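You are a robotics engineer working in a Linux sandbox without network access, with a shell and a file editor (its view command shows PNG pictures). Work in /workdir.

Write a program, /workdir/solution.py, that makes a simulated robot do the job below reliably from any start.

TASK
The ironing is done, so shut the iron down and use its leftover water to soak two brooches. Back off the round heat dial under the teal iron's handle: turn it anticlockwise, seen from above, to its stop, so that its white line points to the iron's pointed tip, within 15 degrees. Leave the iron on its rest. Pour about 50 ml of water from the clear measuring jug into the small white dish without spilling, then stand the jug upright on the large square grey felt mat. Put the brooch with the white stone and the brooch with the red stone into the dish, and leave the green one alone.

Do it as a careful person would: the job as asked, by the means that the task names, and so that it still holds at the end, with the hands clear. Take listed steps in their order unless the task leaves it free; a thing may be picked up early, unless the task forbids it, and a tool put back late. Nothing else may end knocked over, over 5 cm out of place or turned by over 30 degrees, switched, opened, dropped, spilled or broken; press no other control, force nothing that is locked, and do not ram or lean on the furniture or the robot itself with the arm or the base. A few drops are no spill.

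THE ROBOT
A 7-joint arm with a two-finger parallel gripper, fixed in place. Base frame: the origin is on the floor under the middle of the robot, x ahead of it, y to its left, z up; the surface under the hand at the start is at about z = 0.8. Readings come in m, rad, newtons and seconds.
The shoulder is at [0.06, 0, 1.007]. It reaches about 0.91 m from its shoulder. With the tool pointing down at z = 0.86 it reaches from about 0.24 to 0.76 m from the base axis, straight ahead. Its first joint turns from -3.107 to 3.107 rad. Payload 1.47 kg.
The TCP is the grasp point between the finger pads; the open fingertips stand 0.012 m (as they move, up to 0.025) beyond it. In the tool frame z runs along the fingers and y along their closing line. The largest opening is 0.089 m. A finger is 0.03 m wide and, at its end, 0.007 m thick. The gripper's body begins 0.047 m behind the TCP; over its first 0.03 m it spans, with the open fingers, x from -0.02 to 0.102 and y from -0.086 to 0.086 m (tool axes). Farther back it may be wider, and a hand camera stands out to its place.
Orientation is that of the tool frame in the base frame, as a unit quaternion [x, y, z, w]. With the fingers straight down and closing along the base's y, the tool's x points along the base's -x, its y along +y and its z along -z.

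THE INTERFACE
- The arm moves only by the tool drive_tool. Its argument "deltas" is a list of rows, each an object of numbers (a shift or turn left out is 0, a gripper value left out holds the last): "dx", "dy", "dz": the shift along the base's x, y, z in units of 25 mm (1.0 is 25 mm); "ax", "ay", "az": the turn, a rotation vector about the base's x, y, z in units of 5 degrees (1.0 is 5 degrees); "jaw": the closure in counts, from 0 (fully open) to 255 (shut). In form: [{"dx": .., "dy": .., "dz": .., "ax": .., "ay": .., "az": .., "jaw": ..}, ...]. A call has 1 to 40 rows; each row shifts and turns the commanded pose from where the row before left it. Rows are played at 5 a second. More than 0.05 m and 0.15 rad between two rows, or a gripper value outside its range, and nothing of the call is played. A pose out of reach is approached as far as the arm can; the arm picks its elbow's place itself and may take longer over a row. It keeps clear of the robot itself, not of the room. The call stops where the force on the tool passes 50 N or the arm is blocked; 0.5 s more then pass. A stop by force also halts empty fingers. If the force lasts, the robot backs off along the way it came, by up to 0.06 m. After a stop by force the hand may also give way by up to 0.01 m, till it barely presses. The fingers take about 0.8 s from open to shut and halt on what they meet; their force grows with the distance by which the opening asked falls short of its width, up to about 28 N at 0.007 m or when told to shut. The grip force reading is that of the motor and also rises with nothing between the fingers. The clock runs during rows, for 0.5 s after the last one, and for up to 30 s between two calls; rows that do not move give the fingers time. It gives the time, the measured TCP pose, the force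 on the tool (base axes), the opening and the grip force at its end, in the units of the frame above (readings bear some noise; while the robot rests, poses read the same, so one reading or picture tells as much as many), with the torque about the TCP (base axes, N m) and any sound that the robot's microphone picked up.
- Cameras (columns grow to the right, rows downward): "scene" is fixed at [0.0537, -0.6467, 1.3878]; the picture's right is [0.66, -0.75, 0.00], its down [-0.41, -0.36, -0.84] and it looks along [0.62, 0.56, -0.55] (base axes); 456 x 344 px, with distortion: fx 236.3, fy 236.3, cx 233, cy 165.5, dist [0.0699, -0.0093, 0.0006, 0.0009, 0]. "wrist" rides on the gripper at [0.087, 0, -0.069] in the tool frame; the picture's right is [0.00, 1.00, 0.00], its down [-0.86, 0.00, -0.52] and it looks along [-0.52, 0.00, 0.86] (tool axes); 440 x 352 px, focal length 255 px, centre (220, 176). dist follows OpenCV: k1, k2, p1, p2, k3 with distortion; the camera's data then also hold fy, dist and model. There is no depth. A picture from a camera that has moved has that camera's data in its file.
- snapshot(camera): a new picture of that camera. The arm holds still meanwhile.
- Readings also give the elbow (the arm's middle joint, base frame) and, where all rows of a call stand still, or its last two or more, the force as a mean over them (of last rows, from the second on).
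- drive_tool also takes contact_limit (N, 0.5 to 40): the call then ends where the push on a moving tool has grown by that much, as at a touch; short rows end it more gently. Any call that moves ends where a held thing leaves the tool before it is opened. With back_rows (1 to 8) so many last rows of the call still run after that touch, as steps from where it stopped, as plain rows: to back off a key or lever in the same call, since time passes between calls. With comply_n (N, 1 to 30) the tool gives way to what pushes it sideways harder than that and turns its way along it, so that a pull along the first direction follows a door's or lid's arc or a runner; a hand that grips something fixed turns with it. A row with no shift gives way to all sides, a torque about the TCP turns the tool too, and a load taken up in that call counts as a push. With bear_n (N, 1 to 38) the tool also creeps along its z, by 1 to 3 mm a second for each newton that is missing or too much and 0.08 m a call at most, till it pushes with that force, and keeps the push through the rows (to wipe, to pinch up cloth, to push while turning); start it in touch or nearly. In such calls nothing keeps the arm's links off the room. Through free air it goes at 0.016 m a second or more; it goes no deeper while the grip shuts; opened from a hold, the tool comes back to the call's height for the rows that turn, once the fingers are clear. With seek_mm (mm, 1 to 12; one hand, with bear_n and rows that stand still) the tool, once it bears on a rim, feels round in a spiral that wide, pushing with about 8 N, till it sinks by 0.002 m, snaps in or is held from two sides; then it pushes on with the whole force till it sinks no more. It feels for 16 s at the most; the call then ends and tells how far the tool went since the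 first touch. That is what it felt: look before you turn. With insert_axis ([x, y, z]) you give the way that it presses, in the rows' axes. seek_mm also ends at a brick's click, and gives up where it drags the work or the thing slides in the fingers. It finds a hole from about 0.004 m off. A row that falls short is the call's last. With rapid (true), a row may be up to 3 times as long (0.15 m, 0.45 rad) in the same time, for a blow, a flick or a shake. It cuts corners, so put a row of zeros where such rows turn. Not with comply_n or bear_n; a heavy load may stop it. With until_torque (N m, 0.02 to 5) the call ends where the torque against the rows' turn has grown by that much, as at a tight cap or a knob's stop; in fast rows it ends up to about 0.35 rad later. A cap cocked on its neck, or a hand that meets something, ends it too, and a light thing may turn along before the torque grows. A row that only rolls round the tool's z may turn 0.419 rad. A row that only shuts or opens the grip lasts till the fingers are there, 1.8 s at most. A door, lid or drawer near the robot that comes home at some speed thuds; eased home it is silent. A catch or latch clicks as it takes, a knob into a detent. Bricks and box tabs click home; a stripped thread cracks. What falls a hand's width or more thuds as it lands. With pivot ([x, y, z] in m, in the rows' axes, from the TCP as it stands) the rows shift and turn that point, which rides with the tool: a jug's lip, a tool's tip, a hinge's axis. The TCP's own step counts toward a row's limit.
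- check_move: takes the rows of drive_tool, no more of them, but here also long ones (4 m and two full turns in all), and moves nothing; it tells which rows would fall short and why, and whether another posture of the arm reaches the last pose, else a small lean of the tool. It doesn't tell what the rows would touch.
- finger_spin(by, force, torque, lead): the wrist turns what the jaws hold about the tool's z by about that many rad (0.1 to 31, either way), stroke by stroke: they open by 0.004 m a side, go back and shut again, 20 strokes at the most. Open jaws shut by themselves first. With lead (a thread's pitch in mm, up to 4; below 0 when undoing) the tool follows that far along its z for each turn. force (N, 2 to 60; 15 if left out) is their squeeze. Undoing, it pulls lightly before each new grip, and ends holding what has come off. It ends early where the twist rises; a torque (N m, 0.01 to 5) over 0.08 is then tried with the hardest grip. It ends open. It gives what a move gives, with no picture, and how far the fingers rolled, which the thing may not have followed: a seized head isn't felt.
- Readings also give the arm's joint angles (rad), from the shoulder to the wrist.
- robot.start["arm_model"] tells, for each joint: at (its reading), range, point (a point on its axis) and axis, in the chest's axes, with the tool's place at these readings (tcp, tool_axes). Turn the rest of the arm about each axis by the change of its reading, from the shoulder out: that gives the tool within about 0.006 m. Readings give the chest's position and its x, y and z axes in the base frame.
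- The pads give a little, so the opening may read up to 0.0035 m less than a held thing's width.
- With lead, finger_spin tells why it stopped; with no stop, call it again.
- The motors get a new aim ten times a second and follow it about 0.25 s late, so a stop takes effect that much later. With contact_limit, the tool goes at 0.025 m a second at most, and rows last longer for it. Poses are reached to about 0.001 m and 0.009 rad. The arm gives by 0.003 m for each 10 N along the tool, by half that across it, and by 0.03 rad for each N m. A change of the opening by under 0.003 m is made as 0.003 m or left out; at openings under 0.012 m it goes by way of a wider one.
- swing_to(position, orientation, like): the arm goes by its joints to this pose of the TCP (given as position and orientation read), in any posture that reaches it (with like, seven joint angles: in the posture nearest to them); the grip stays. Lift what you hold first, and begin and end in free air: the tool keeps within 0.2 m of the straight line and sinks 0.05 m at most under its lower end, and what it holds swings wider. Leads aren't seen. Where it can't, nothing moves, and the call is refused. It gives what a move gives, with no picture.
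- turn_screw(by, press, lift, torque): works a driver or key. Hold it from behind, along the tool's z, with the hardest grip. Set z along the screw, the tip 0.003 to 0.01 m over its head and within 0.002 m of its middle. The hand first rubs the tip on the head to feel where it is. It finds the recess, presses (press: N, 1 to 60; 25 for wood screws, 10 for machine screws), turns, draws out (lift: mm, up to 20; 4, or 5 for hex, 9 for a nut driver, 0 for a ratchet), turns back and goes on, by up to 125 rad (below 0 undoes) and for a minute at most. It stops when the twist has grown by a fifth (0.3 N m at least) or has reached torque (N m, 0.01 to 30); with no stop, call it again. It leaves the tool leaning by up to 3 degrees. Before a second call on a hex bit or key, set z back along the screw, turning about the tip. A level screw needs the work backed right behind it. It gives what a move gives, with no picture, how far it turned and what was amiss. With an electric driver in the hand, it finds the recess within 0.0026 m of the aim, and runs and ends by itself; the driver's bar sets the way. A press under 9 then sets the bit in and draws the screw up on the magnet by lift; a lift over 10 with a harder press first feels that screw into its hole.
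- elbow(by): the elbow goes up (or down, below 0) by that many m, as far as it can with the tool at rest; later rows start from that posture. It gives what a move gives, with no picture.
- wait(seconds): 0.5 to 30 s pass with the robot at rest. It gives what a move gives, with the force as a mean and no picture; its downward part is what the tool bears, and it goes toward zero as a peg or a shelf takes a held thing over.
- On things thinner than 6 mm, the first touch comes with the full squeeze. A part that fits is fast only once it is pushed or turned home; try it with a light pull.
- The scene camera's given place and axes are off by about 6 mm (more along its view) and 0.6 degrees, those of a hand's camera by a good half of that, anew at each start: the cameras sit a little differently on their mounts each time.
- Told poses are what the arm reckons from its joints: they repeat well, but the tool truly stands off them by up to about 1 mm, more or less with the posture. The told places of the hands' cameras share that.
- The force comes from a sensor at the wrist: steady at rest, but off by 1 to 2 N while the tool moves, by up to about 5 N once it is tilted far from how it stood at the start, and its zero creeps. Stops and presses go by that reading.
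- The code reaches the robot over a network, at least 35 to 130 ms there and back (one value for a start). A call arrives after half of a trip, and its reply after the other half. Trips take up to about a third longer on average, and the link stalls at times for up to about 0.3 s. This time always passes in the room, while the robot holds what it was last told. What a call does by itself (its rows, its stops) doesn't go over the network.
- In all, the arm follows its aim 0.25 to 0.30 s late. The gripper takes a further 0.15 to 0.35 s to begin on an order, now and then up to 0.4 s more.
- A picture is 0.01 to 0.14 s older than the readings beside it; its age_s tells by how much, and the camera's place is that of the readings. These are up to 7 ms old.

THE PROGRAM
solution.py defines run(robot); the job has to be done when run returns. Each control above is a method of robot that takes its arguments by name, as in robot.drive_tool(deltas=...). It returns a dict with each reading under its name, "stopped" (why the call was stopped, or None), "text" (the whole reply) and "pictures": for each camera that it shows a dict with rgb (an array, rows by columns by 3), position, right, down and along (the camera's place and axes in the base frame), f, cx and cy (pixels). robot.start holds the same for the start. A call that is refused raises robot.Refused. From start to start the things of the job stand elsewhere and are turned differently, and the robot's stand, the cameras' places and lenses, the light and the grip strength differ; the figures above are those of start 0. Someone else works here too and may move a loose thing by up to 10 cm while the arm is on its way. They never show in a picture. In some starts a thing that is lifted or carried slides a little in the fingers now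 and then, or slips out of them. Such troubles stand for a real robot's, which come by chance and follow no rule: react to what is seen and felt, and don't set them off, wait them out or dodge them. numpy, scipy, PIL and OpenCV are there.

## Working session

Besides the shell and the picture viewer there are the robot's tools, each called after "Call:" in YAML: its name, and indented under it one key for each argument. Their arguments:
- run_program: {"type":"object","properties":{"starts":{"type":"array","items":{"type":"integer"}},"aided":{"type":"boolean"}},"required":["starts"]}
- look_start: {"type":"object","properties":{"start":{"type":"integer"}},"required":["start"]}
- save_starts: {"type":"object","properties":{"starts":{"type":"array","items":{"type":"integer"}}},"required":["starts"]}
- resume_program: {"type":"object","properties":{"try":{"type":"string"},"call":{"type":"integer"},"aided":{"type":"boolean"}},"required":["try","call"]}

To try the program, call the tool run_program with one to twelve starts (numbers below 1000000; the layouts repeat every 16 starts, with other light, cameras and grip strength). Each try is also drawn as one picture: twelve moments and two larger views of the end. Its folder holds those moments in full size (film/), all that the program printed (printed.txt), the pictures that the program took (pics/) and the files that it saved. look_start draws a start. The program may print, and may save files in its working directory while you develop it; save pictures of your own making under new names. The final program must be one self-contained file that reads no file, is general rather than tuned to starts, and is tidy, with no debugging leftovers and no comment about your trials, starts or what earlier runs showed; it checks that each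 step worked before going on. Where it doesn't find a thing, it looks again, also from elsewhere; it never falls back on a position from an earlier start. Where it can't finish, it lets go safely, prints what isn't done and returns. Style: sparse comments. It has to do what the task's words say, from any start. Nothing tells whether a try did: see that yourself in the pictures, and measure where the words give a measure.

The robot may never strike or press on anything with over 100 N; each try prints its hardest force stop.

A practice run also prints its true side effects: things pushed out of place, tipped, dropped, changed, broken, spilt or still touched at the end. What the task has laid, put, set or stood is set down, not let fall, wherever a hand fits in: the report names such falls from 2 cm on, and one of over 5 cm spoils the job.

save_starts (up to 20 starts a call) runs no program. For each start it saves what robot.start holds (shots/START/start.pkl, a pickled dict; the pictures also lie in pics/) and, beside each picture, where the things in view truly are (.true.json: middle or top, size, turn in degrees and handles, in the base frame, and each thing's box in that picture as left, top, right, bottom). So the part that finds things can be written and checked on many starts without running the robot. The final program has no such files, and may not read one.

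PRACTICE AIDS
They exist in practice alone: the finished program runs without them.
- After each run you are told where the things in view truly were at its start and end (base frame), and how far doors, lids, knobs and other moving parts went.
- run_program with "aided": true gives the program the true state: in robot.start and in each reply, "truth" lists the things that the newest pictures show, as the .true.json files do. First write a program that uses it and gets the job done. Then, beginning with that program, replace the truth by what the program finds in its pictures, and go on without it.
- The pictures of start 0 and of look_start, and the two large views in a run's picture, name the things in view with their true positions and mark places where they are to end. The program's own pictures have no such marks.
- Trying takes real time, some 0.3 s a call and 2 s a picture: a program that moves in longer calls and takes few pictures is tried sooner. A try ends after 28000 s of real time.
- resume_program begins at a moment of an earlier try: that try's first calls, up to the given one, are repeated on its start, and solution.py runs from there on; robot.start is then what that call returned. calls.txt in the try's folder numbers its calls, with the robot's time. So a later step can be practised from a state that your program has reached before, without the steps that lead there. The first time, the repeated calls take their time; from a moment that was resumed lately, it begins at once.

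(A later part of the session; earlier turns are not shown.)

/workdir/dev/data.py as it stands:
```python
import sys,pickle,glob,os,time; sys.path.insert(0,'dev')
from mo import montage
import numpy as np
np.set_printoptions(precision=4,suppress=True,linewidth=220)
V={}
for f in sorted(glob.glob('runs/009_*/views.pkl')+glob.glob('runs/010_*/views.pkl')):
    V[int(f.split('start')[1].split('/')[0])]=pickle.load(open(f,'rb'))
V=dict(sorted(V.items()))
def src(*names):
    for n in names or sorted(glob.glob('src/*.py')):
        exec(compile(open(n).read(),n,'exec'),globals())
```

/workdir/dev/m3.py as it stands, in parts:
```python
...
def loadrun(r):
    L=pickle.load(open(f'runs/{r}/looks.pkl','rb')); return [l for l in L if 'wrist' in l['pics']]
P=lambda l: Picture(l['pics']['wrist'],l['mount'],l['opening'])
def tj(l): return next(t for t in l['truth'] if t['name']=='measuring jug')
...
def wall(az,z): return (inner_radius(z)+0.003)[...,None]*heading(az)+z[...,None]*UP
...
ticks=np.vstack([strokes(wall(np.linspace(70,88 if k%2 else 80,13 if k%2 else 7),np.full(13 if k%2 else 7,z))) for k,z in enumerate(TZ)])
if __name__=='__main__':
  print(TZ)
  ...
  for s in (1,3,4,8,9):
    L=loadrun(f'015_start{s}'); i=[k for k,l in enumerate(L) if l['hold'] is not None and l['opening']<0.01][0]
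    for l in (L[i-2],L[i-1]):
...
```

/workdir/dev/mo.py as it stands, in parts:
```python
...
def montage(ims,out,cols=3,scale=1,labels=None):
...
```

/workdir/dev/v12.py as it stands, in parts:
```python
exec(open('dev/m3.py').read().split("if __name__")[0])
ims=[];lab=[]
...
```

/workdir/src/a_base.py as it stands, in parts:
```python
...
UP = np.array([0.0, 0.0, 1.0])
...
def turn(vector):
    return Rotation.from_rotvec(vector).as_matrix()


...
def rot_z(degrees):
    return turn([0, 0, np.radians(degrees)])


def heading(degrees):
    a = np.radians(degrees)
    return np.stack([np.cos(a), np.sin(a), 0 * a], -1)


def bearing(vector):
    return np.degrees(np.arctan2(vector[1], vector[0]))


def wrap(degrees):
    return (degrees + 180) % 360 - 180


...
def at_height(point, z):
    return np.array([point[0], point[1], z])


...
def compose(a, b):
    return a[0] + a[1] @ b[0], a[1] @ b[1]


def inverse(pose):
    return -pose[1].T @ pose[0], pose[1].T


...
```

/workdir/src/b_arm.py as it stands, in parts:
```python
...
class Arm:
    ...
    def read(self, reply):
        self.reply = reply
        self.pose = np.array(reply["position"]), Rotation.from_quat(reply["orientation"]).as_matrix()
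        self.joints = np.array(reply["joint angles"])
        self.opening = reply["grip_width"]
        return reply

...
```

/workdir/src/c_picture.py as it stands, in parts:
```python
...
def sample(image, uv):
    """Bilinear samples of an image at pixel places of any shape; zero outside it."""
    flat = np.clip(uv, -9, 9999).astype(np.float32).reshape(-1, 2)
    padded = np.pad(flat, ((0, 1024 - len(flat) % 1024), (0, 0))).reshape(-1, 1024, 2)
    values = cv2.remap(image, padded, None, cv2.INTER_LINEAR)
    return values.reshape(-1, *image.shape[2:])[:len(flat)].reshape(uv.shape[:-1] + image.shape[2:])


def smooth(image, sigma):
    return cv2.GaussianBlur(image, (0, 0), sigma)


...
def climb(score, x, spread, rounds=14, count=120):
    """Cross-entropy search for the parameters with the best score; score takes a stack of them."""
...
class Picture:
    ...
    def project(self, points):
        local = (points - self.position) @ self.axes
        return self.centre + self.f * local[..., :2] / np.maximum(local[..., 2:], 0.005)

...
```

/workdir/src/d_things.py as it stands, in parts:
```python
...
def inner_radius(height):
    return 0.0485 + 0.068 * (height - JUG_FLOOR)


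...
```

View /workdir/out/a.png

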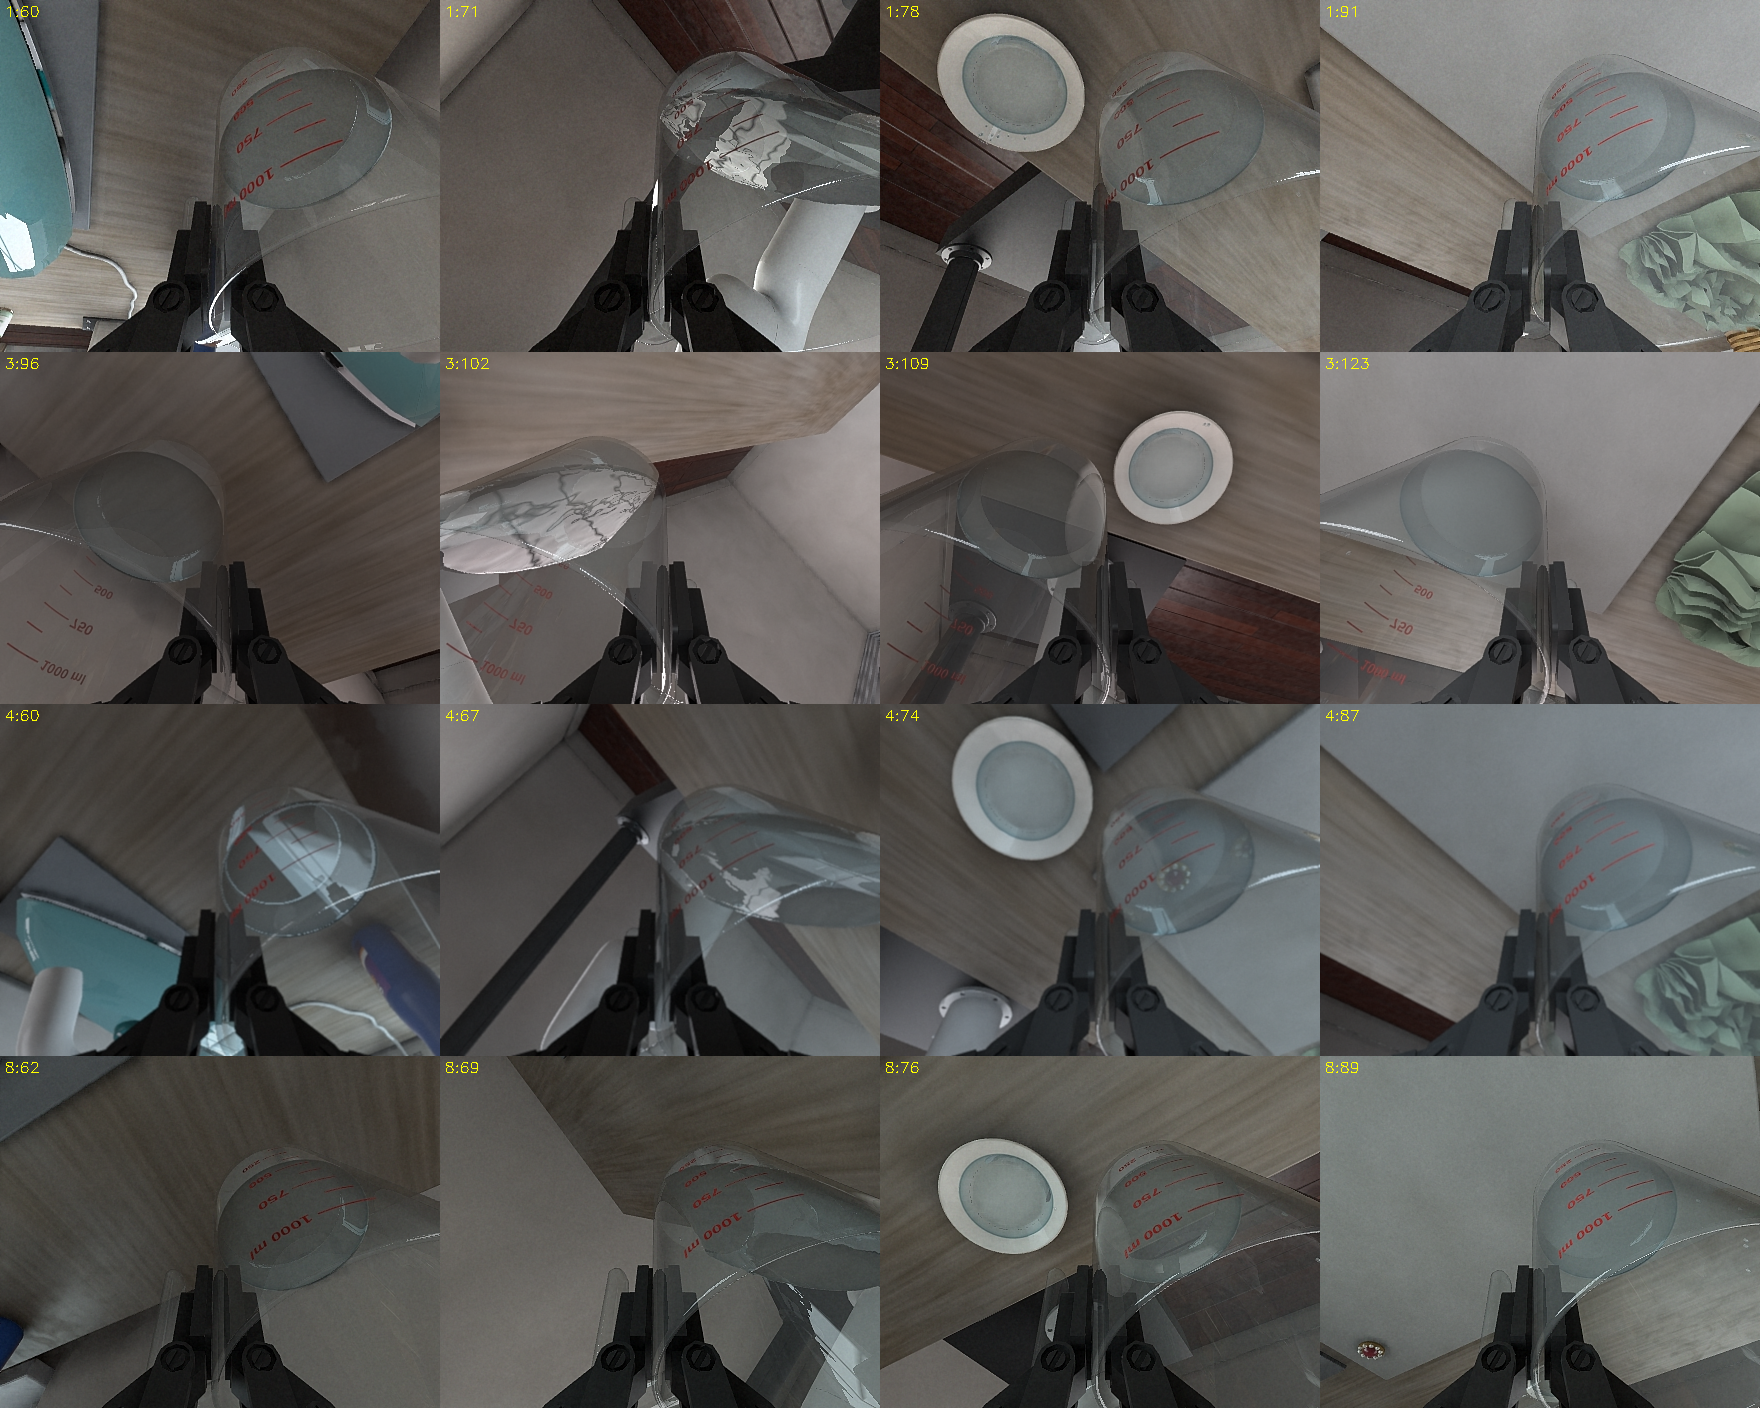

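```bash
cd /workdir && cat > dev/k1.py <<'E'
exec(open('dev/m3.py').read().split("if __name__")[0])
def redness(p, blur=0.9):
    r=(p.rgb@np.float32([1,-.6,-.4]))/(smooth(p.rgb.mean(2),2)+15)
    d=smooth(r,blur)-smooth(r,2.5*blur+1)
    return np.arcsinh(d/np.median(np.abs(d))/4)*p.free
def learn(p,jug):
    a,z=np.meshgrid(np.arange(62,122,0.25),np.arange(0.015,0.132,0.00025))
    pts=wall(a.ravel(),z.ravel()); uv=p.project(jug[0]+pts@jug[1].T)
    _,i=np.unique(np.round(uv)@[1,4096],return_index=True)
    w=sample(redness(p),uv[i]); k=np.argsort(-w)[:600]; k=k[w[k]>0.7]
    return pts[i[k]],w[k]
def moved(hold,x):
    """jug->tool stack"""
    grip=hold[0]; ang=bearing(grip); F=rot_z(ang)
    R=turn(np.radians(x[:,:3])@F.T)   # roll about radial, sag about tangent, twist
    A=turn(np.radians(x[:,3:4])*UP)
    t=np.c_[x[:,4],0*x[:,4],x[:,5]]@F.T*1e-3
    return R@A, grip-R@grip+t
def track(p,pose,hold,marks,x0,prior):
    pts,w=marks; foot,ax=compose(pose,inverse(hold))
    L={b:redness(p,b) for b in (2.0,0.9)}
    def score(x,b,st=1):
        R,t=moved(hold,x); q=pts[::st]@np.swapaxes(R,1,2)+t[:,None]
        return sample(L[b],p.project(foot+q@ax.T))@w[::st]/w[::st].sum()-0.004*np.square((x-x0)/prior).sum(1)
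    g=x0+np.array([(r,0,0,a,0,z) for r in np.arange(-6,6.1,1.5) for a in np.arange(-9,9.1,1.5) for z in np.arange(-22,4.1,1.3)])
    s=score(g,2.0,3); fits=[]
    for i in np.argsort(-s)[:3]:
        x=climb(lambda x:score(x,2.0,2),g[i],[1,.7,.7,1,.7,1],8,100)[0]
        fits.append(climb(lambda x:score(x,0.9),x,[.5,.4,.4,.5,.5,.5],20,100))
    return max(fits,key=lambda f:f[1])
if __name__=='__main__':
  ims=[]
  for s in (1,3,4,8,9):
    L=loadrun(f'015_start{s}'); i=[k for k,l in enumerate(L) if l['hold'] is not None and l['opening']<0.01]; i0=i[1] if s==9 else i[0]
    hold=L[i0]['hold']; l=L[i0-2]; p=P(l); jug=compose(l['pose'],inverse(hold)); jug=(at_height(jug[0],.8),rot_z(bearing(jug[1][:,0])))
    marks=learn(p,jug); print('start',s,len(marks[1]),marks[1].mean(),'grip',bearing(hold[0]))
    im=p.rgb.astype(np.uint8).copy()
    for u in np.round(p.project(jug[0]+marks[0]@jug[1].T)).astype(int): im[u[1],u[0]]=(0,255,0)
    ims.append(im)
    x0=np.zeros(6)
    for l in L[i0-2:i[-1]+1]:
        t0=time.time(); p=P(l); x,f=track(p,l['pose'],hold,marks,x0,np.array([3,1,2,4,2,10.]))
        R,t=moved(hold,x[None]); foot,ax=compose(compose(l['pose'],inverse(hold)),(t[0],R[0]))
        pt=np.degrees(np.arctan2(-ax[2,0],ax[2,2])); n=compose(l['pose'],inverse(hold))[1]; pn=np.degrees(np.arctan2(-n[2,0],n[2,2]))
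        T=tj(l)
        print(l['n'],np.round(x,2),f'fit {f:.2f} tilt {pt:.2f} corr {pt-pn:.2f} side {np.degrees(np.arcsin(ax[2,1])):.1f}','truth tilt',T['tilt'],'dyaw',round(wrap(bearing(ax[:,0])-T['yaw']-180),1),'dc',np.round((foot+ax@[-.0148,0,.072]-T['centre'])*1e3,1),f'{time.time()-t0:.1f}s'); x0=x
  montage(ims,'out/a.png',3,1.3)
E
python3 dev/k1.py
```

```text
start 1 600 2.837764 grip 140.0
55 [ 0.05 -0.01 -0.12  0.25 -0.22 -0.84] fit 2.87 tilt 0.01 corr 0.04 side -0.0 truth tilt 0 dyaw 0.2 dc [-1.9 -1.8 -0.2] 0.3s
57 [-0.16 -0.1   1.07  0.54  2.29 -1.13] fit 2.78 tilt -0.06 corr -0.03 side 0.2 truth tilt 0 dyaw -0.2 dc [-1.9 -1.6 -1.7] 0.3s
60 [-0.11 -0.21  1.17  0.45  2.32 -0.97] fit 2.79 tilt 0.22 corr 0.09 side 0.2 truth tilt 0 dyaw -0.3 dc [-1.4 -1.7 -1.4] 0.3s
68 [ 1.68 -0.18  2.55 -1.47  1.72 -3.44] fit 2.28 tilt 1.01 corr 1.22 side -1.4 truth tilt 2 dyaw 0.1 dc [ 2.5  2.  -1.1] 0.3s
71 [ 1.53  0.08  1.97 -0.74  2.29 -3.51] fit 1.82 tilt 51.68 corr 0.92 side 0.1 truth tilt 52 dyaw -0.1 dc [ 0.6  2.4 -1.6] 0.3s
76 [ 1.58 -0.06  2.2  -1.13  2.42 -3.35] fit 1.75 tilt 57.19 corr 1.05 side 0.1 truth tilt 57 dyaw -0.0 dc [ 0.4  2.9 -2. ] 0.3s
78 [ 1.62 -0.15  2.54 -1.62  2.23 -3.68] fit 2.23 tilt 1.03 corr 1.15 side -1.2 truth tilt 2 dyaw -0.0 dc [ 2.2  2.7 -1.1] 0.3s
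81 [ 1.46 -0.06  2.42 -1.19  2.46 -4.01] fit 1.90 tilt 52.67 corr 0.97 side 0.4 truth tilt 53 dyaw -0.0 dc [ 0.6  3.3 -2.4] 0.3s
86 [ 1.44 -0.09  2.35 -1.33  2.22 -3.43] fit 1.78 tilt 58.04 corr 0.98 side 0.3 truth tilt 58 dyaw -0.0 dc [ 0.5  3.  -2. ] 0.3s
88 [ 1.66 -0.07  2.49 -1.53  2.19 -3.34] fit 2.22 tilt 1.31 corr 1.12 side -1.4 truth tilt 2 dyaw -0.0 dc [ 2.1  3.1 -1.3] 0.3s
91 [ 4.47 -0.21  2.6  -2.5   1.73 -7.28] fit 3.10 tilt 3.16 corr 2.97 side -3.5 truth tilt 5 dyaw 0.1 dc [1.9 2.7 0.2] 0.2s
start 3 600 2.1486661 grip -140.0
91 [ 0.35 -0.08  1.28 -1.33 -0.06  0.57] fit 2.22 tilt 0.08 corr -0.17 side -0.4 truth tilt 0 dyaw -0.5 dc [ 0.1 -0.5 -0. ] 0.3s
93 [ 0.56 -0.58 -0.12 -2.08  1.59  0.47] fit 2.33 tilt 0.03 corr 0.06 side -0.7 truth tilt 0 dyaw -0.5 dc [ 0.6  0.8 -1.1] 0.3s
96 [ 0.55 -1.46 -0.63 -2.23  1.9   0.1 ] fit 2.23 tilt 0.58 corr 0.71 side -1.3 truth tilt 1 dyaw -0.5 dc [-0.  -0.1 -0.7] 0.3s
99 [ 0.6  -1.55 -0.08 -2.81  0.77 -0.07] fit 2.32 tilt 0.61 corr 0.72 side -1.6 truth tilt 2 dyaw -0.8 dc [-1.3  1.  -1.2] 0.3s
102 [ 0.8  -1.67 -0.39 -2.53  0.6  -0.2 ] fit 2.54 tilt 54.54 corr 0.72 side -3.3 truth tilt 55 dyaw -0.9 dc [-1.2 -0.4 -1. ] 0.3s
107 [ 0.75 -1.55 -0.39 -2.19  0.65  0.23] fit 2.52 tilt 59.58 corr 0.67 side -2.9 truth tilt 60 dyaw -0.8 dc [-0.7 -0.4 -0.9] 0.3s
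109 [ 0.72 -1.83 -0.42 -2.12  0.41  0.41] fit 2.26 tilt 1.00 corr 0.86 side -1.9 truth tilt 2 dyaw -0.5 dc [-0.5  1.  -1.1] 0.3s
112 [ 0.71 -1.35 -0.58 -2.16  0.96 -0.46] fit 2.53 tilt 55.03 corr 0.54 side -3.0 truth tilt 56 dyaw -0.6 dc [-0.6 -0.1 -1.4] 0.3s
117 [ 0.62 -1.64 -1.01 -1.7   0.85 -0.07] fit 2.54 tilt 60.59 corr 0.83 side -3.1 truth tilt 61 dyaw -0.5 dc [-0.8 -0.2 -1.2] 0.3s
119 [ 0.85 -1.74 -0.48 -1.96  0.34 -0.14] fit 2.27 tilt 0.69 corr 0.73 side -1.6 truth tilt 1 dyaw -0.4 dc [-0.2  0.6 -0.5] 0.3s
123 [ 1.16 -1.96  0.1  -2.64  0.29  0.7 ] fit 2.79 tilt 0.70 corr 0.65 side -2.3 truth tilt 1 dyaw -0.5 dc [-0.8  0.6 -0.2] 0.3s
start 4 600 2.5820792 grip 140.0
55 [-0.09  0.1  -0.53  0.62  0.1  -0.72] fit 2.67 tilt 0.06 corr -0.14 side -0.0 truth tilt 0 dyaw -0.1 dc [ 0.8  0.3 -0.3] 0.3s
57 [-0.31 -0.34  0.22  1.53  0.98 -2.54] fit 2.32 tilt 0.03 corr 0.05 side 0.4 truth tilt 0 dyaw 0.4 dc [ 1.2 -0.2 -3.4] 0.3s
60 [-0.65 -1.63  0.3   1.44  0.71 -2.  ] fit 2.25 tilt 0.98 corr 0.79 side 1.5 truth tilt 2 dyaw -0.5 dc [ 1.1 -0.3 -3. ] 0.3s
64 [-0.66 -1.85  0.56  1.26  0.24 -2.15] fit 2.13 tilt 0.99 corr 0.95 side 1.8 truth tilt 2 dyaw -0.2 dc [ 0.9 -1.2 -2.8] 0.2s
67 [-0.68 -1.71  0.37  1.31  0.48 -2.03] fit 2.00 tilt 51.91 corr 0.86 side 2.2 truth tilt 52 dyaw -0.4 dc [-2.3 -1.  -2.4] 0.3s
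72 [-0.56 -1.39  0.51  1.28  0.27 -1.63] fit 1.86 tilt 57.24 corr 0.69 side 2.3 truth tilt 57 dyaw -0.6 dc [-1.  -0.8 -1.5] 0.3s
74 [-0.66 -1.86  0.37  1.51  0.07 -2.52] fit 2.12 tilt 0.84 corr 0.95 side 1.7 truth tilt 1 dyaw -0.2 dc [ 1.1 -1.4 -2.8] 0.3s
77 [-0.63 -1.63  0.5   1.26  0.56 -1.77] fit 1.89 tilt 53.31 corr 0.83 side 2.2 truth tilt 53 dyaw -0.2 dc [-1.6 -0.8 -2.1] 0.3s
82 [ 0.08 -1.69  1.08  0.64  0.64  0.2 ] fit 1.83 tilt 58.66 corr 1.34 side 1.9 truth tilt 58 dyaw 0.3 dc [ 0.4 -0.5 -0.8] 0.3s
84 [-0.56 -1.84  0.44  1.27  0.13 -1.98] fit 2.06 tilt 1.26 corr 1.01 side 1.6 truth tilt 2 dyaw -0.2 dc [ 1.2 -1.2 -2.2] 0.3s
87 [-0.61 -1.94  0.49  1.27  0.01 -2.07] fit 2.77 tilt 1.30 corr 1.05 side 1.7 truth tilt 2 dyaw -0.2 dc [ 0.6 -1.2 -2.7] 0.3s
start 8 600 2.9223144 grip 150.0
57 [ 0.32 -0.12  0.33 -0.32 -0.33  0.37] fit 2.98 tilt 0.05 corr 0.26 side -0.1 truth tilt 0 dyaw 2.3 dc [-1.  -0.6 -0.1] 0.3s
59 [ 0.19 -0.36  0.32 -0.39  1.86  0.09] fit 2.95 tilt 0.14 corr 0.41 side 0.1 truth tilt 0 dyaw 2.3 dc [-0.4 -1.4 -0.5] 0.3s
62 [ 0.14 -1.37  1.24 -1.14  1.7   0.43] fit 2.91 tilt 1.14 corr 1.26 side 0.4 truth tilt 1 dyaw 2.4 dc [-1.5 -1.9 -0.6] 0.3s
66 [-0.25 -1.78  0.55  1.75  2.3  -2.95] fit 3.07 tilt 1.27 corr 1.37 side 1.2 truth tilt 2 dyaw 2.3 dc [ 0.9 -0.6 -1.4] 0.3s
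69 [-0.26 -1.33  0.82  1.59  2.47 -2.92] fit 3.14 tilt 54.84 corr 1.00 side 2.5 truth tilt 55 dyaw 4.1 dc [ 0.7  1.1 -0.4] 0.3s
74 [-0.29 -1.3   0.77  1.7   2.27 -3.55] fit 3.20 tilt 59.84 corr 0.96 side 2.8 truth tilt 60 dyaw 4.1 dc [ 1.5  1.  -1.1] 0.3s
76 [-0.41 -1.74  0.48  1.99  2.24 -3.28] fit 2.94 tilt 1.15 corr 1.25 side 1.3 truth tilt 2 dyaw 2.5 dc [ 1.  -0.5 -1.6] 0.3s
79 [-0.39 -1.49  0.15  2.24  2.6  -3.27] fit 3.17 tilt 55.44 corr 1.06 side 2.8 truth tilt 55 dyaw 3.7 dc [ 0.8  1.3 -0.7] 0.3s
84 [-0.37 -1.34  0.83  1.7   2.15 -3.13] fit 3.15 tilt 60.60 corr 0.95 side 2.6 truth tilt 61 dyaw 4.1 dc [ 0.9  1.2 -0.7] 0.3s
86 [-0.53 -1.7   0.66  1.81  2.13 -2.97] fit 2.99 tilt 1.30 corr 1.16 side 1.4 truth tilt 2 dyaw 2.3 dc [ 0.7  0.1 -1.2] 0.3s
89 [-0.18 -1.63  1.17  3.93  1.99 -4.79] fit 3.45 tilt 1.39 corr 1.24 side 1.1 truth tilt 2 dyaw 2.0 dc [ 1.   0.  -1.2] 0.3s
start 9 600 1.2578533 grip -140.0
74 [ 0.19  0.03  1.05 -1.23  0.06  0.14] fit 1.32 tilt -0.01 corr -0.14 side 0.1 truth tilt 0 dyaw -3.1 dc [-2.  -1.4 -0.1] 0.3s
76 [ 0.72 -0.58  1.01  1.26  3.93  1.19] fit 1.18 tilt 0.14 corr 0.00 side -0.7 truth tilt 0 dyaw -0.7 dc [-0.9 -2.3 -0.5] 0.3s
79 [ 0.38 -0.37  1.17 -0.11  5.14  1.05] fit 1.16 tilt -0.04 corr 0.04 side -0.5 truth tilt 0 dyaw -1.7 dc [-1.5 -2.1 -0.4] 0.3s
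82 [ 0.27 -0.18  2.28 -1.69  5.01  0.7 ] fit 0.74 tilt -0.13 corr -0.04 side -0.3 truth tilt 0 dyaw -2.3 dc [-0.6 -1.5 -0.1] 0.3s
85 [ 0.23 -0.4   1.92 -1.57  5.29  0.41] fit 1.12 tilt 52.72 corr 0.15 side 0.0 truth tilt 52 dyaw -4.3 dc [ 0.  -2.4  0.6] 0.3s
90 [ 0.19 -0.19  2.03 -1.64  5.4   0.33] fit 1.01 tilt 57.90 corr 0.02 side 0.3 truth tilt 58 dyaw -5.0 dc [ 0.1 -1.8  1.2] 0.3s
92 [ 0.29 -0.23  2.52 -2.55  5.86  0.56] fit 0.69 tilt 0.16 corr -0.02 side -0.5 truth tilt 0 dyaw -2.9 dc [-0.8 -2.5 -0.3] 0.3s
95 [ 0.26 -0.13  2.61 -2.95  5.71  0.13] fit 0.98 tilt 53.94 corr -0.08 side -0.3 truth tilt 54 dyaw -5.2 dc [-0.7 -2.5  1. ] 0.3s
100 [ 0.39 -0.16  2.53 -3.    5.61  0.35] fit 1.07 tilt 58.93 corr -0.13 side -0.3 truth tilt 59 dyaw -6.4 dc [-0.1 -1.7  1.1] 0.2s
102 [ 2.08 -0.39  3.31 -1.22  5.91 -4.81] fit 0.66 tilt -0.95 corr -1.03 side -1.7 truth tilt 1 dyaw -3.8 dc [-0.5 -2.7 -0.2] 0.3s
105 [ 2.47 -0.4   3.38 -1.03  5.36 -4.88] fit 1.14 tilt 53.54 corr -1.33 side 0.9 truth tilt 54 dyaw -6.4 dc [-0.  -1.8  1.5] 0.3s
110 [ 2.22  0.04  3.56 -1.41  5.49 -6.2 ] fit 1.16 tilt 58.64 corr -1.50 side 0.9 truth tilt 59 dyaw -7.7 dc [-0.3 -1.9  1.5] 0.3s
112 [ 1.91 -0.24  3.9  -1.46  5.85 -5.75] fit 0.64 tilt -1.33 corr -1.04 side -1.3 truth tilt 1 dyaw -3.3 dc [-1.1 -2.7 -0.3] 0.2s
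115 [ 0.39 -0.46  4.3  -1.19  4.38 -7.76] fit 1.35 tilt 55.34 corr 0.04 side 2.4 truth tilt 56 dyaw -5.2 dc [-0.9 -1.7  1.6] 0.2s
120 [ 0.5  -0.91  4.01 -0.59  4.02 -6.88] fit 1.25 tilt 61.43 corr 0.31 side 2.6 truth tilt 61 dyaw -5.6 dc [-0.3 -1.   0.9] 0.2s
122 [ -2.27  -0.52   4.63  -1.26   3.88 -12.06] fit 0.64 tilt 1.58 corr 1.83 side 1.4 truth tilt 3 dyaw -2.5 dc [ 0.1 -2.1 -0.1] 0.2s
126 [ -2.35  -0.47   5.04  -1.14   3.07 -12.8 ] fit 1.73 tilt 1.59 corr 1.84 side 1.5 truth tilt 3 dyaw -1.9 dc [-1.1 -1.5 -0.7] 0.2s
```

View /workdir/out/a.png

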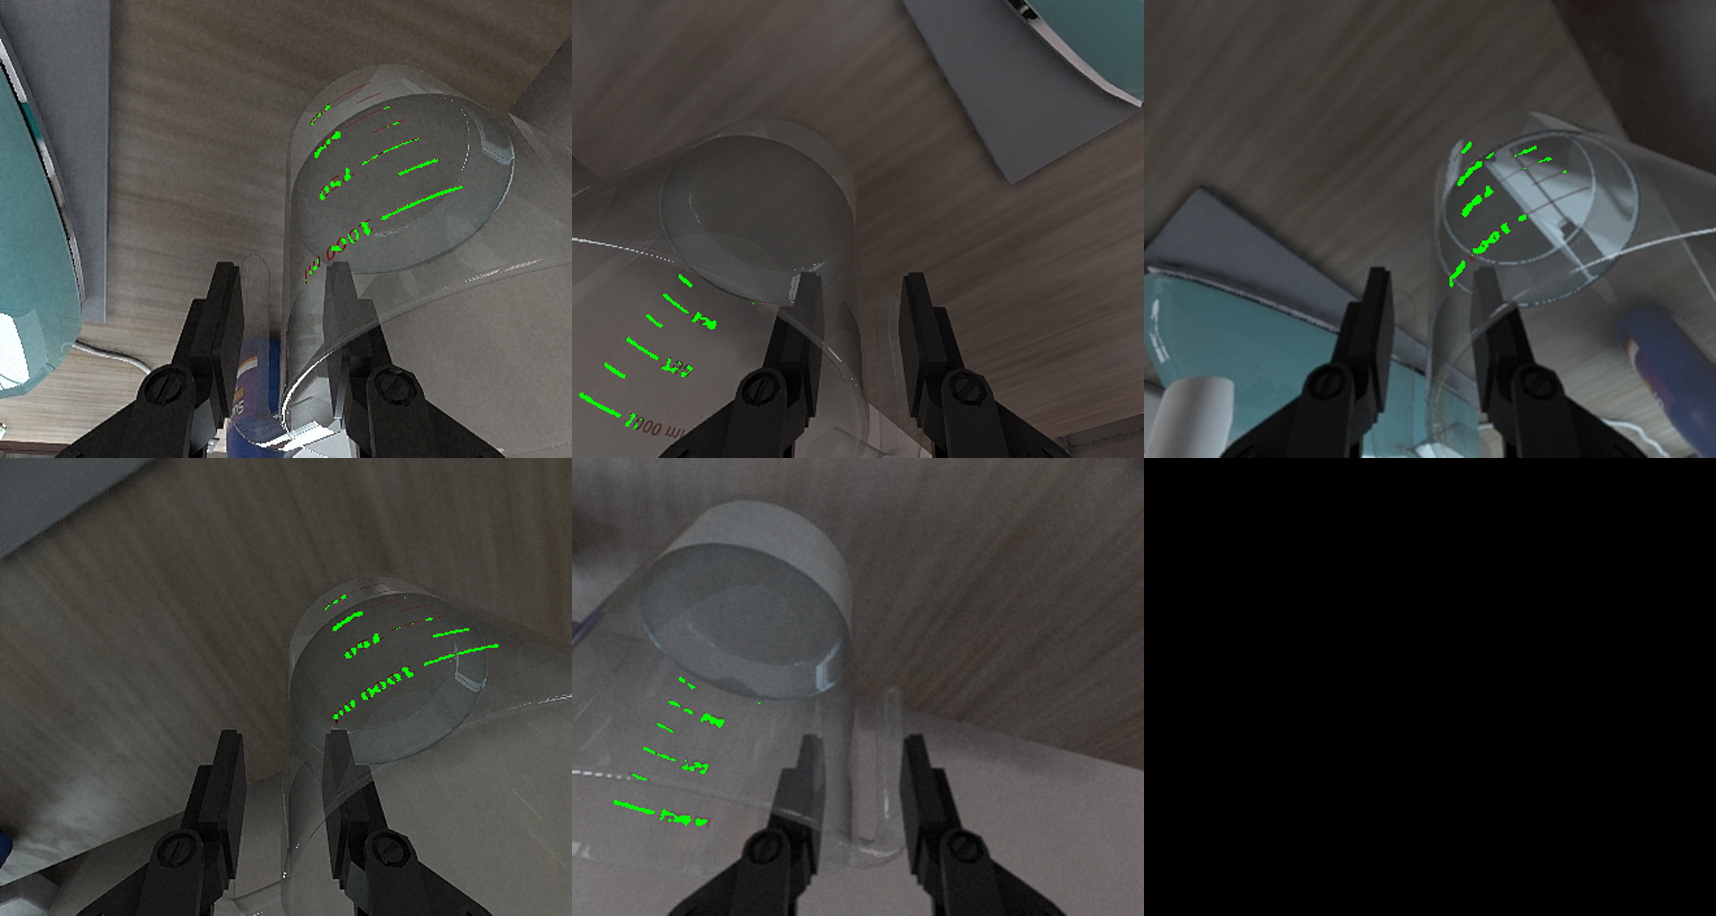

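```bash
cd /workdir && cat > dev/k2.py <<'E'
exec(open('dev/m3.py').read().split("if __name__")[0])
def redness(p, blur):
    r=(p.rgb@np.float32([1,-.6,-.4]))/(smooth(p.rgb.mean(2),2)+15)
    d=smooth(r,blur)-smooth(r,2.5*blur+1)
    return np.arcsinh(d/np.median(np.abs(d))/4)*p.free
def on_wall(a,z):
    a,z=(g.ravel() for g in np.meshgrid(a,z))
    return (inner_radius(z)+0.003)[:,None]*heading(a)+z[:,None]*UP
def scale_points():
    parts=[]
    for k,z in enumerate(TZ[2:],3):
        parts.append(on_wall(np.arange(71,81 if k%2 else 89,1.0),[z]))
        if k%2==0: parts.append(on_wall(np.arange(91,114 if k==8 else 104,1.5),[z-.0013,z+.0013]))
    p=np.vstack(parts); return p,np.ones(len(p))
def learn(p,jug,N=1200):
    pts=on_wall(np.arange(64,121,0.25),np.arange(0.015,0.131,0.00025)); uv=p.project(jug[0]+pts@jug[1].T)
    i=np.unique(np.round(uv)@[1,4096],return_index=True)[1]
    w=sample(redness(p,0.9),uv[i]); k=np.argsort(-np.maximum(w,-0.8*w))[:N]
    return pts[i[k]],w[k]
def moved(grip,x):
    F=rot_z(bearing(grip))
    R=turn(np.radians(x[:,:3])@F.T)
    return grip-R@grip+np.c_[x[:,4],0*x[:,4],x[:,5]]@F.T*1e-3, R@turn(np.radians(x[:,3:4])*UP)
def track(p,jug,grip,marks,prior,fine=0.9):
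    pts,w=marks; foot,ax=jug
    L={b:redness(p,b) for b in (2.0,fine)}
    def score(x,b,keep):
        t,R=moved(grip,x); q=pts[keep]@np.swapaxes(R,1,2)+t[:,None]
        return sample(L[b],p.project(foot+q@ax.T))@w[keep]/np.abs(w[keep]).sum()-0.003*np.square(x/prior).sum(1)
    few=np.flatnonzero(w>0)[:600:3] if len(w)>400 else np.arange(len(w))
    g=np.random.default_rng(0).normal(size=(4000,6))*prior; g[0]=0
    x=max((climb(lambda x:score(x,2.0,few),x,np.minimum(prior,1.5),8,100) for x in g[np.argsort(-score(g,2.0,few))[:4]]),key=lambda f:f[1])[0]
    t,R=moved(grip,x[None]); keep=sample(smooth(p.free,2),p.project(foot+(pts@R[0].T+t)@ax.T))>0.97
    x,f=climb(lambda x:score(x,fine,keep),x,np.minimum(prior,0.7),24,80)
    t,R=moved(grip,x[None])
    return compose(jug,(t[0],R[0])),x,f
STAND=np.array([.03,.03,4,4,3,.5]); HELD=np.array([3,1,2,3,1.5,8.])
if __name__=='__main__':
  ims=[]; rng=np.random.default_rng(0)
  for s in (1,3,4,8,9):
    L=loadrun(f'015_start{s}'); i=[k for k,l in enumerate(L) if l['hold'] is not None and l['opening']<0.01]; i0=i[1] if s==9 else i[0]
    hold=L[i0]['hold']; l=L[i0-2]; p=P(l); jug=compose(l['pose'],inverse(hold)); jug=(at_height(jug[0],.8),rot_z(bearing(jug[1][:,0])))
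    neg=[track(p,(jug[0]+d*heading(a),jug[1]),hold[0],scale_points(),STAND,1.5)[2] for d in (.03,.06) for a in range(0,360,90)]
    jug,x,f=track(p,jug,hold[0],scale_points(),STAND,1.5); T=tj(L[i0-1])
    print('start',s,'abs',np.round(x,1),round(f,2),'neg',np.round(neg,2),'dyaw',round(wrap(bearing(jug[1][:,0])-T['yaw']-180),1))
    jug=(at_height(jug[0],.8),rot_z(bearing(jug[1][:,0])))
    marks=learn(p,jug); hold0=hold; hold=compose(inverse(jug),l['pose'])
    im=p.rgb.astype(np.uint8).copy()
    for u in np.round(p.project(jug[0]+scale_points()[0]@jug[1].T)).astype(int): im[u[1]%352,u[0]%440]=(0,255,0)
    ims.append(im)
    for l in L[i0-2:i[-1]+1]:
        t0=time.time(); p=P(l); (foot,ax),x,f=track(p,compose(l['pose'],inverse(hold)),hold[0],marks,HELD); hold=compose(inverse((foot,ax)),l['pose'])
        pt=np.degrees(np.arctan2(-ax[2,0],ax[2,2])); n=compose(l['pose'],inverse(hold0))[1]; pn=np.degrees(np.arctan2(-n[2,0],n[2,2]))
        T=tj(l)
        print(l['n'],np.round(x,1),f'fit {f:.2f} tilt {pt:.2f} corr {pt-pn:.2f} side {np.degrees(np.arcsin(ax[2,1])):.1f}','truth',T['tilt'],'dc',np.round((foot+ax@[-.0148,0,.072]-T['centre'])*1e3),f'{time.time()-t0:.1f}s')
  montage(ims,'out/a.png',3,1.3)
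E
python3 dev/k2.py; grep -h "dish_water\|water_level\|< tip" runs/015_start{1,3,4,8,9}/log.txt | cut -c1-100
```

```text
start 1 abs [-0.  -0.  -1.3  0.3 -0.9  1.5] 2.46 neg [0.23 0.23 0.16 0.08 0.18 0.3  0.16 0.26] dyaw -2.9
55 [-0.1 -0.1 -0.3  0.5 -0.3 -0.5] fit 2.62 tilt 0.01 corr 0.04 side 0.1 truth 0 dc [-1. -1. -1.] 0.2s
57 [-0.1  0.   1.3  0.2  2.8 -0. ] fit 2.60 tilt -0.11 corr -0.08 side 0.2 truth 0 dc [-1. -1. -2.] 0.2s
60 [ 0.1 -0.1  0.2 -0.2  0.1  0.3] fit 2.62 tilt 0.18 corr 0.05 side 0.2 truth 0 dc [-1. -1. -1.] 0.2s
68 [ 1.7  0.1  1.3 -1.8 -0.7 -3. ] fit 2.10 tilt 0.84 corr 1.06 side -1.4 truth 2 dc [ 3.  1. -1.] 0.2s
71 [ 0.   0.2 -0.3  0.4  0.7  0.5] fit 1.65 tilt 51.69 corr 0.93 side -0.7 truth 52 dc [ 1.  1. -1.] 0.2s
76 [-0.1 -0.1  0.3 -0.3  0.1  0. ] fit 1.61 tilt 57.07 corr 0.93 side -0.6 truth 57 dc [ 1.  2. -2.] 0.2s
78 [ 0.1 -0.1  0.3 -0.6 -0.1 -0.2] fit 2.06 tilt 0.95 corr 1.07 side -1.3 truth 2 dc [ 2.  2. -1.] 0.3s
81 [-0.1  0.1 -0.1  0.3  0.3 -0.2] fit 1.72 tilt 52.62 corr 0.91 side -0.5 truth 53 dc [ 1.  2. -2.] 0.2s
86 [ 0.  -0.  -0.1 -0.2 -0.2  0.6] fit 1.66 tilt 57.98 corr 0.92 side -0.6 truth 58 dc [ 1.  2. -2.] 0.2s
88 [ 0.2  0.   0.  -0.1 -0.1 -0.1] fit 2.04 tilt 1.20 corr 1.01 side -1.5 truth 2 dc [ 2.  2. -1.] 0.2s
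91 [ 2.7 -0.3  0.3 -1.1 -0.6 -4.5] fit 2.84 tilt 3.10 corr 2.90 side -3.5 truth 5 dc [ 2.  2. -0.] 0.2s
start 3 abs [ 0.   0.  -1.  -0.7  1.2  2. ] 2.12 neg [1.87 0.17 0.83 0.68 0.17 0.27  nan 0.53] dyaw -0.1
91 [ 0.2 -0.3  1.2 -1.5 -0.2  0.3] fit 1.94 tilt 0.04 corr -0.20 side -0.4 truth 0 dc [-0. -2.  0.] 0.2s
93 [ 0.2 -0.6 -1.7 -0.1  1.3  0. ] fit 2.03 tilt 0.08 corr 0.11 side -0.7 truth 0 dc [ 1. -1. -1.] 0.3s
96 [-0.3 -0.8 -0.7  0.   0.4 -0.6] fit 1.94 tilt 0.78 corr 0.90 side -1.1 truth 1 dc [-0. -1. -1.] 0.2s
99 [-0.1  0.2  0.2 -0.5 -0.5 -0.6] fit 2.03 tilt 0.68 corr 0.79 side -1.0 truth 2 dc [-0.  0. -1.] 0.2s
102 [ 0.4 -0.  -0.2  0.1 -0.  -0.1] fit 2.20 tilt 54.32 corr 0.50 side -4.6 truth 55 dc [ 0. -1. -1.] 0.2s
107 [-0.   0.   0.3 -0.1  0.1  0.5] fit 2.18 tilt 59.41 corr 0.51 side -4.5 truth 60 dc [ 0. -1. -0.] 0.2s
109 [ 0.6 -0.7  0.3  0.  -0.8  1. ] fit 1.91 tilt 0.73 corr 0.59 side -2.2 truth 2 dc [ 1.  0. -1.] 0.3s
112 [-0.3  0.6  0.3 -0.6  0.4 -1.4] fit 2.20 tilt 54.89 corr 0.41 side -4.6 truth 56 dc [ 0. -1. -1.] 0.2s
117 [-0.1 -0.3 -0.6  0.6  0.1  0.5] fit 2.20 tilt 60.45 corr 0.69 side -4.9 truth 61 dc [ 0. -1. -1.] 0.2s
119 [ 0.  -0.   0.3  0.1 -0.5 -0.2] fit 1.91 tilt 0.69 corr 0.73 side -1.4 truth 1 dc [ 1. -0. -1.] 0.2s
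123 [ 0.4 -0.2  0.4 -0.5 -0.   0.8] fit 2.40 tilt 0.61 corr 0.56 side -2.1 truth 1 dc [ 0. -0. -0.] 0.2s
start 4 abs [-0.  -0.   1.2 -2.1  0.1  1.2] 1.79 neg [0.86 0.22 0.21 0.28 0.46 0.09 0.12 0.21] dyaw -2.1
55 [ 0.   0.  -0.2  0.4 -0.2 -0.4] fit 2.40 tilt 0.01 corr -0.18 side -0.0 truth 0 dc [-0.  1. -0.] 0.2s
57 [-0.2 -0.3  1.1  0.4  1.2 -1. ] fit 2.35 tilt -0.07 corr -0.04 side 0.2 truth 0 dc [-0.  1. -2.] 0.2s
60 [-0.4 -1.4 -0.2  0.3 -0.6 -0.3] fit 2.31 tilt 0.94 corr 0.74 side 1.5 truth 2 dc [-0.  1. -3.] 0.2s
64 [ 0.4 -0.5  0.3 -0.2 -0.5  0.3] fit 2.17 tilt 1.39 corr 1.35 side 1.6 truth 2 dc [ 1.  0. -2.] 0.2s
67 [-0.4  0.4 -0.2  0.1  0.2 -0.4] fit 2.00 tilt 51.82 corr 0.77 side 1.6 truth 52 dc [-2.  0. -3.] 0.2s
72 [ 0.1  0.2  0.2 -0.1 -0.2  0.5] fit 1.87 tilt 57.23 corr 0.67 side 1.6 truth 57 dc [-1.  0. -2.] 0.2s
74 [-0.1 -0.5 -0.2  0.2 -0.2 -0.9] fit 2.15 tilt 0.83 corr 0.94 side 1.7 truth 1 dc [ 2. -0. -3.] 0.2s
77 [-0.1  0.2  0.  -0.   0.3  0.3] fit 1.91 tilt 53.22 corr 0.75 side 1.7 truth 53 dc [-1.  0. -3.] 0.2s
82 [ 0.7 -0.1  0.4 -0.6  0.2  1.9] fit 1.84 tilt 58.60 corr 1.29 side 1.3 truth 58 dc [ 0.  1. -2.] 0.2s
84 [-0.6 -0.1 -0.4  0.5 -0.5 -1.9] fit 2.09 tilt 1.19 corr 0.94 side 1.6 truth 2 dc [ 2. -0. -2.] 0.2s
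87 [-0.1 -0.   0.1 -0.  -0.1 -0. ] fit 2.87 tilt 1.19 corr 0.94 side 1.7 truth 2 dc [ 1.  0. -3.] 0.2s
start 8 abs [-0.  -0.  -1.3 -2.3 -1.3  1.1] 2.43 neg [0.13 0.61 2.12 0.21 0.19 0.52 0.11 0.24] dyaw -1.3
57 [ 0.  -0.1 -0.3  0.3 -0.2 -0.4] fit 2.66 tilt 0.11 corr 0.33 side 0.0 truth 0 dc [-2.  0. -0.] 0.2s
59 [ 0.  -0.   0.6 -0.4  2.4  0.6] fit 2.63 tilt 0.09 corr 0.35 side -0.1 truth 0 dc [-1. -1.  0.] 0.2s
62 [-0.1 -1.1  0.3 -0.4 -0.2 -0.4] fit 2.60 tilt 1.18 corr 1.30 side 0.3 truth 1 dc [-2. -1. -1.] 0.2s
66 [-0.5 -0.5 -0.7  2.9  0.6 -3.5] fit 2.72 tilt 1.35 corr 1.45 side 1.2 truth 2 dc [ 0. -1. -2.] 0.2s
69 [-0.   0.4  0.3 -0.2  0.2  0.1] fit 2.83 tilt 54.88 corr 1.04 side -0.3 truth 55 dc [-0.  1. -1.] 0.2s
74 [ 0.  -0.   0.   0.1 -0.2 -0.5] fit 2.89 tilt 59.94 corr 1.06 side -0.2 truth 60 dc [ 1.  1. -1.] 0.2s
76 [-0.1 -0.4 -0.4  0.4 -0.1  0.1] fit 2.61 tilt 1.27 corr 1.37 side 1.3 truth 2 dc [ 0. -1. -2.] 0.3s
79 [-0.   0.3 -0.3  0.2  0.4  0.1] fit 2.86 tilt 55.51 corr 1.13 side -0.0 truth 55 dc [ 0.  1. -1.] 0.2s
84 [ 0.   0.2  0.7 -0.6 -0.4  0.2] fit 2.84 tilt 60.62 corr 0.98 side -0.4 truth 61 dc [ 0.  1. -1.] 0.3s
86 [-0.1 -0.4 -0.3  0.2 -0.   0. ] fit 2.65 tilt 1.39 corr 1.24 side 1.3 truth 2 dc [-0. -0. -1.] 0.2s
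89 [ 0.4  0.1  0.7  2.  -0.  -1.6] fit 3.11 tilt 1.44 corr 1.29 side 1.0 truth 2 dc [ 0. -0. -1.] 0.2s
start 9 abs [ 0.   0.  -1.  -0.1  0.7  0.9] 1.35 neg [1.1  0.08 0.47 0.37 0.06 0.21 0.56 0.15] dyaw -4.1
74 [ 0.  -0.1  0.6 -0.7 -0.1  0.1] fit 1.14 tilt 0.02 corr -0.11 side -0.1 truth 0 dc [-2. -2.  0.] 0.2s
76 [ 0.6 -0.8  0.3  2.4  3.4  1.3] fit 0.97 tilt 0.29 corr 0.16 side -1.1 truth 0 dc [-1. -3. -0.] 0.3s
79 [-0.3  0.2 -0.2 -0.7  1.  -0. ] fit 0.95 tilt 0.07 corr 0.16 side -0.9 truth 0 dc [-1. -3. -0.] 0.2s
82 [-0.2 -0.   0.7 -1.3  0.1  0.1] fit 0.60 tilt 0.18 corr 0.27 side -0.8 truth 0 dc [ 1. -2.  1.] 0.3s
85 [-0.1  0.1  0.1 -0.5  0.5 -1. ] fit 0.90 tilt 52.78 corr 0.21 side -0.8 truth 52 dc [ 1. -3.  0.] 0.2s
90 [-0.1  0.4  0.1 -0.4  0.5 -0.4] fit 0.81 tilt 57.84 corr -0.04 side -0.7 truth 58 dc [ 1. -2.  1.] 0.2s
92 [ 0.   0.1  0.5 -1.1  0.7 -0. ] fit 0.57 tilt 0.04 corr -0.14 side -0.4 truth 0 dc [ 0. -3. -0.] 0.2s
95 [-0.   0.1  0.3 -0.6 -0.1 -0.4] fit 0.79 tilt 53.85 corr -0.17 side -1.3 truth 54 dc [-0. -3.  1.] 0.2s
100 [ 0.  -0.  -0.3  0.2 -0.   0.2] fit 0.87 tilt 58.90 corr -0.16 side -1.4 truth 59 dc [ 1. -2.  1.] 0.2s
102 [ 2.1 -0.4  1.1  1.4  0.3 -4.6] fit 0.52 tilt -1.11 corr -1.19 side -2.0 truth 1 dc [ 0. -3.  0.] 0.2s
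105 [ 0.3  0.1  0.4 -0.3 -0.6 -0.3] fit 0.95 tilt 53.44 corr -1.44 side -0.4 truth 54 dc [ 1. -2.  2.] 0.2s
110 [-0.4  0.3  0.2 -0.6  0.3 -1.2] fit 0.94 tilt 58.70 corr -1.43 side -0.6 truth 59 dc [ 0. -2.  2.] 0.3s
112 [-0.1 -0.2  0.4  0.4 -0.   0.4] fit 0.51 tilt -1.51 corr -1.23 side -1.5 truth 1 dc [-0. -3. -0.] 0.3s
115 [-1.6 -0.2  0.4  0.1 -1.3 -1.9] fit 1.10 tilt 55.29 corr -0.01 side 1.0 truth 56 dc [-0. -2.  2.] 0.2s
120 [ 0.3 -0.4 -0.2  0.6 -0.4  0.9] fit 1.03 tilt 61.23 corr 0.11 side 1.1 truth 61 dc [ 0. -1.  1.] 0.2s
122 [-2.6  0.3  0.6 -0.5 -0.3 -4.8] fit 0.52 tilt 1.43 corr 1.68 side 0.8 truth 3 dc [ 1. -3.  0.] 0.2s
126 [-0.1  0.1  0.7 -0.3 -0.8 -0.8] fit 1.41 tilt 1.46 corr 1.71 side 0.9 truth 3 dc [-1. -2. -0.] 0.2s
 48    96   - water_level (<pic 46>, <pic 48>) [0.5785 0.5037 0.8   ] = 0.0545 [0.0s]
 77   187  < tip = 56.14 [0.1s]
 78   187  - dish_water <pic 78> [0.2632 0.3223 0.824 ] = 34.86 [0.0s]
 87   209  < tip = 57.06 [0.1s]
 88   209  - dish_water <pic 88> [0.2633 0.3224 0.824 ] = 58.39 [0.0s]
 99   229 - water_level (<pic 97>) [ 0.5646 -0.1938  0.812 ] = 0.046 [0.0s]
 99   229 - water_level (<pic 99>) [ 0.5641 -0.1945  0.812 ] = 0.0475 [0.0s]
 84   163   - water_level (<pic 82>, <pic 84>) [0.576  0.3797 0.8   ] = 0.047 [0.0s]
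108   212  < tip = 58.9 [0.1s]
109   212  - dish_water <pic 109> [ 0.2971 -0.0131  0.824 ] = 32.04 [0.0s]
118   234  < tip = 59.76 [0.1s]
119   234  - dish_water <pic 119> [ 0.297 -0.013  0.824] = 53.83 [0.0s]
132   260 - water_level (<pic 130>) [ 0.5451 -0.2984  0.812 ] = 0.039 [0.0s]
132   260 - water_level (<pic 132>) [ 0.5447 -0.2986  0.812 ] = 0.0415 [0.0s]
 48   106   - water_level (<pic 46>, <pic 48>) [0.6315 0.4466 0.8   ] = 0.054 [0.0s]
 73   165  < tip = 56.56 [0.1s]
 74   165  - dish_water <pic 74> [0.4411 0.2006 0.824 ] = 31.65 [0.0s]
 83   187  < tip = 57.32 [0.1s]
 84   187  - dish_water <pic 84> [0.4413 0.2006 0.824 ] = 51.86 [0.0s]
 96   209 - water_level (<pic 94>) [ 0.5432 -0.246   0.812 ] = 0.045 [0.0s]
 96   209 - water_level (<pic 96>) [ 0.5203 -0.2823  0.812 ] = 0.034 [0.0s]
 50   101   - water_level (<pic 48>, <pic 50>) [0.4646 0.4516 0.8   ] = 0.0475 [0.0s]
 75   154  < tip = 58.89 [0.1s]
 76   154  - dish_water <pic 76> [ 0.3185 -0.078   0.824 ] = 38.19 [0.0s]
 85   177  < tip = 59.65 [0.1s]
 86   177  - dish_water <pic 86> [ 0.3186 -0.078   0.824 ] = 59.95 [0.0s]
 98   197 - water_level (<pic 96>) [ 0.5685 -0.2376  0.812 ] = 0.0395 [0.0s]
 98   197 - water_level (<pic 98>) [ 0.5682 -0.2375  0.812 ] = 0.0415 [0.0s]
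 49   107   - water_level (<pic 47>, <pic 49>) [0.6707 0.4835 0.8   ] = 0.0495 [0.0s]
 67   139   - water_level (<pic 65>, <pic 67>) [0.6577 0.4844 0.8   ] = 0.0495 [0.0s]
 91   188  < tip = 57.88 [0.1s]
 92   188  - dish_water <pic 92> [0.2774 0.2954 0.824 ] = 0 [0.0s]
101   211  < tip = 59.06 [0.1s]
102   211  - dish_water <pic 102> [0.2773 0.295  0.824 ] = 28.19 [0.0s]
111   234  < tip = 60.14 [0.1s]
112   234  - dish_water <pic 112> [0.277 0.295 0.824] = 34.86 [0.0s]
121   258  < tip = 61.12 [0.1s]
122   258  - dish_water <pic 122> [0.2773 0.2954 0.824 ] = 76.67 [0.0s]
134   284 - water_level (<pic 134>) [ 0.5392 -0.2051  0.812 ] = 0.036 [0.0s]/workdir/dev/k2.py:29: RuntimeWarning: invalid value encountered in divide
  return sample(L[b],p.project(foot+q@ax.T))@w[keep]/np.abs(w[keep]).sum()-0.003*np.square(x/prior).sum(1)
```

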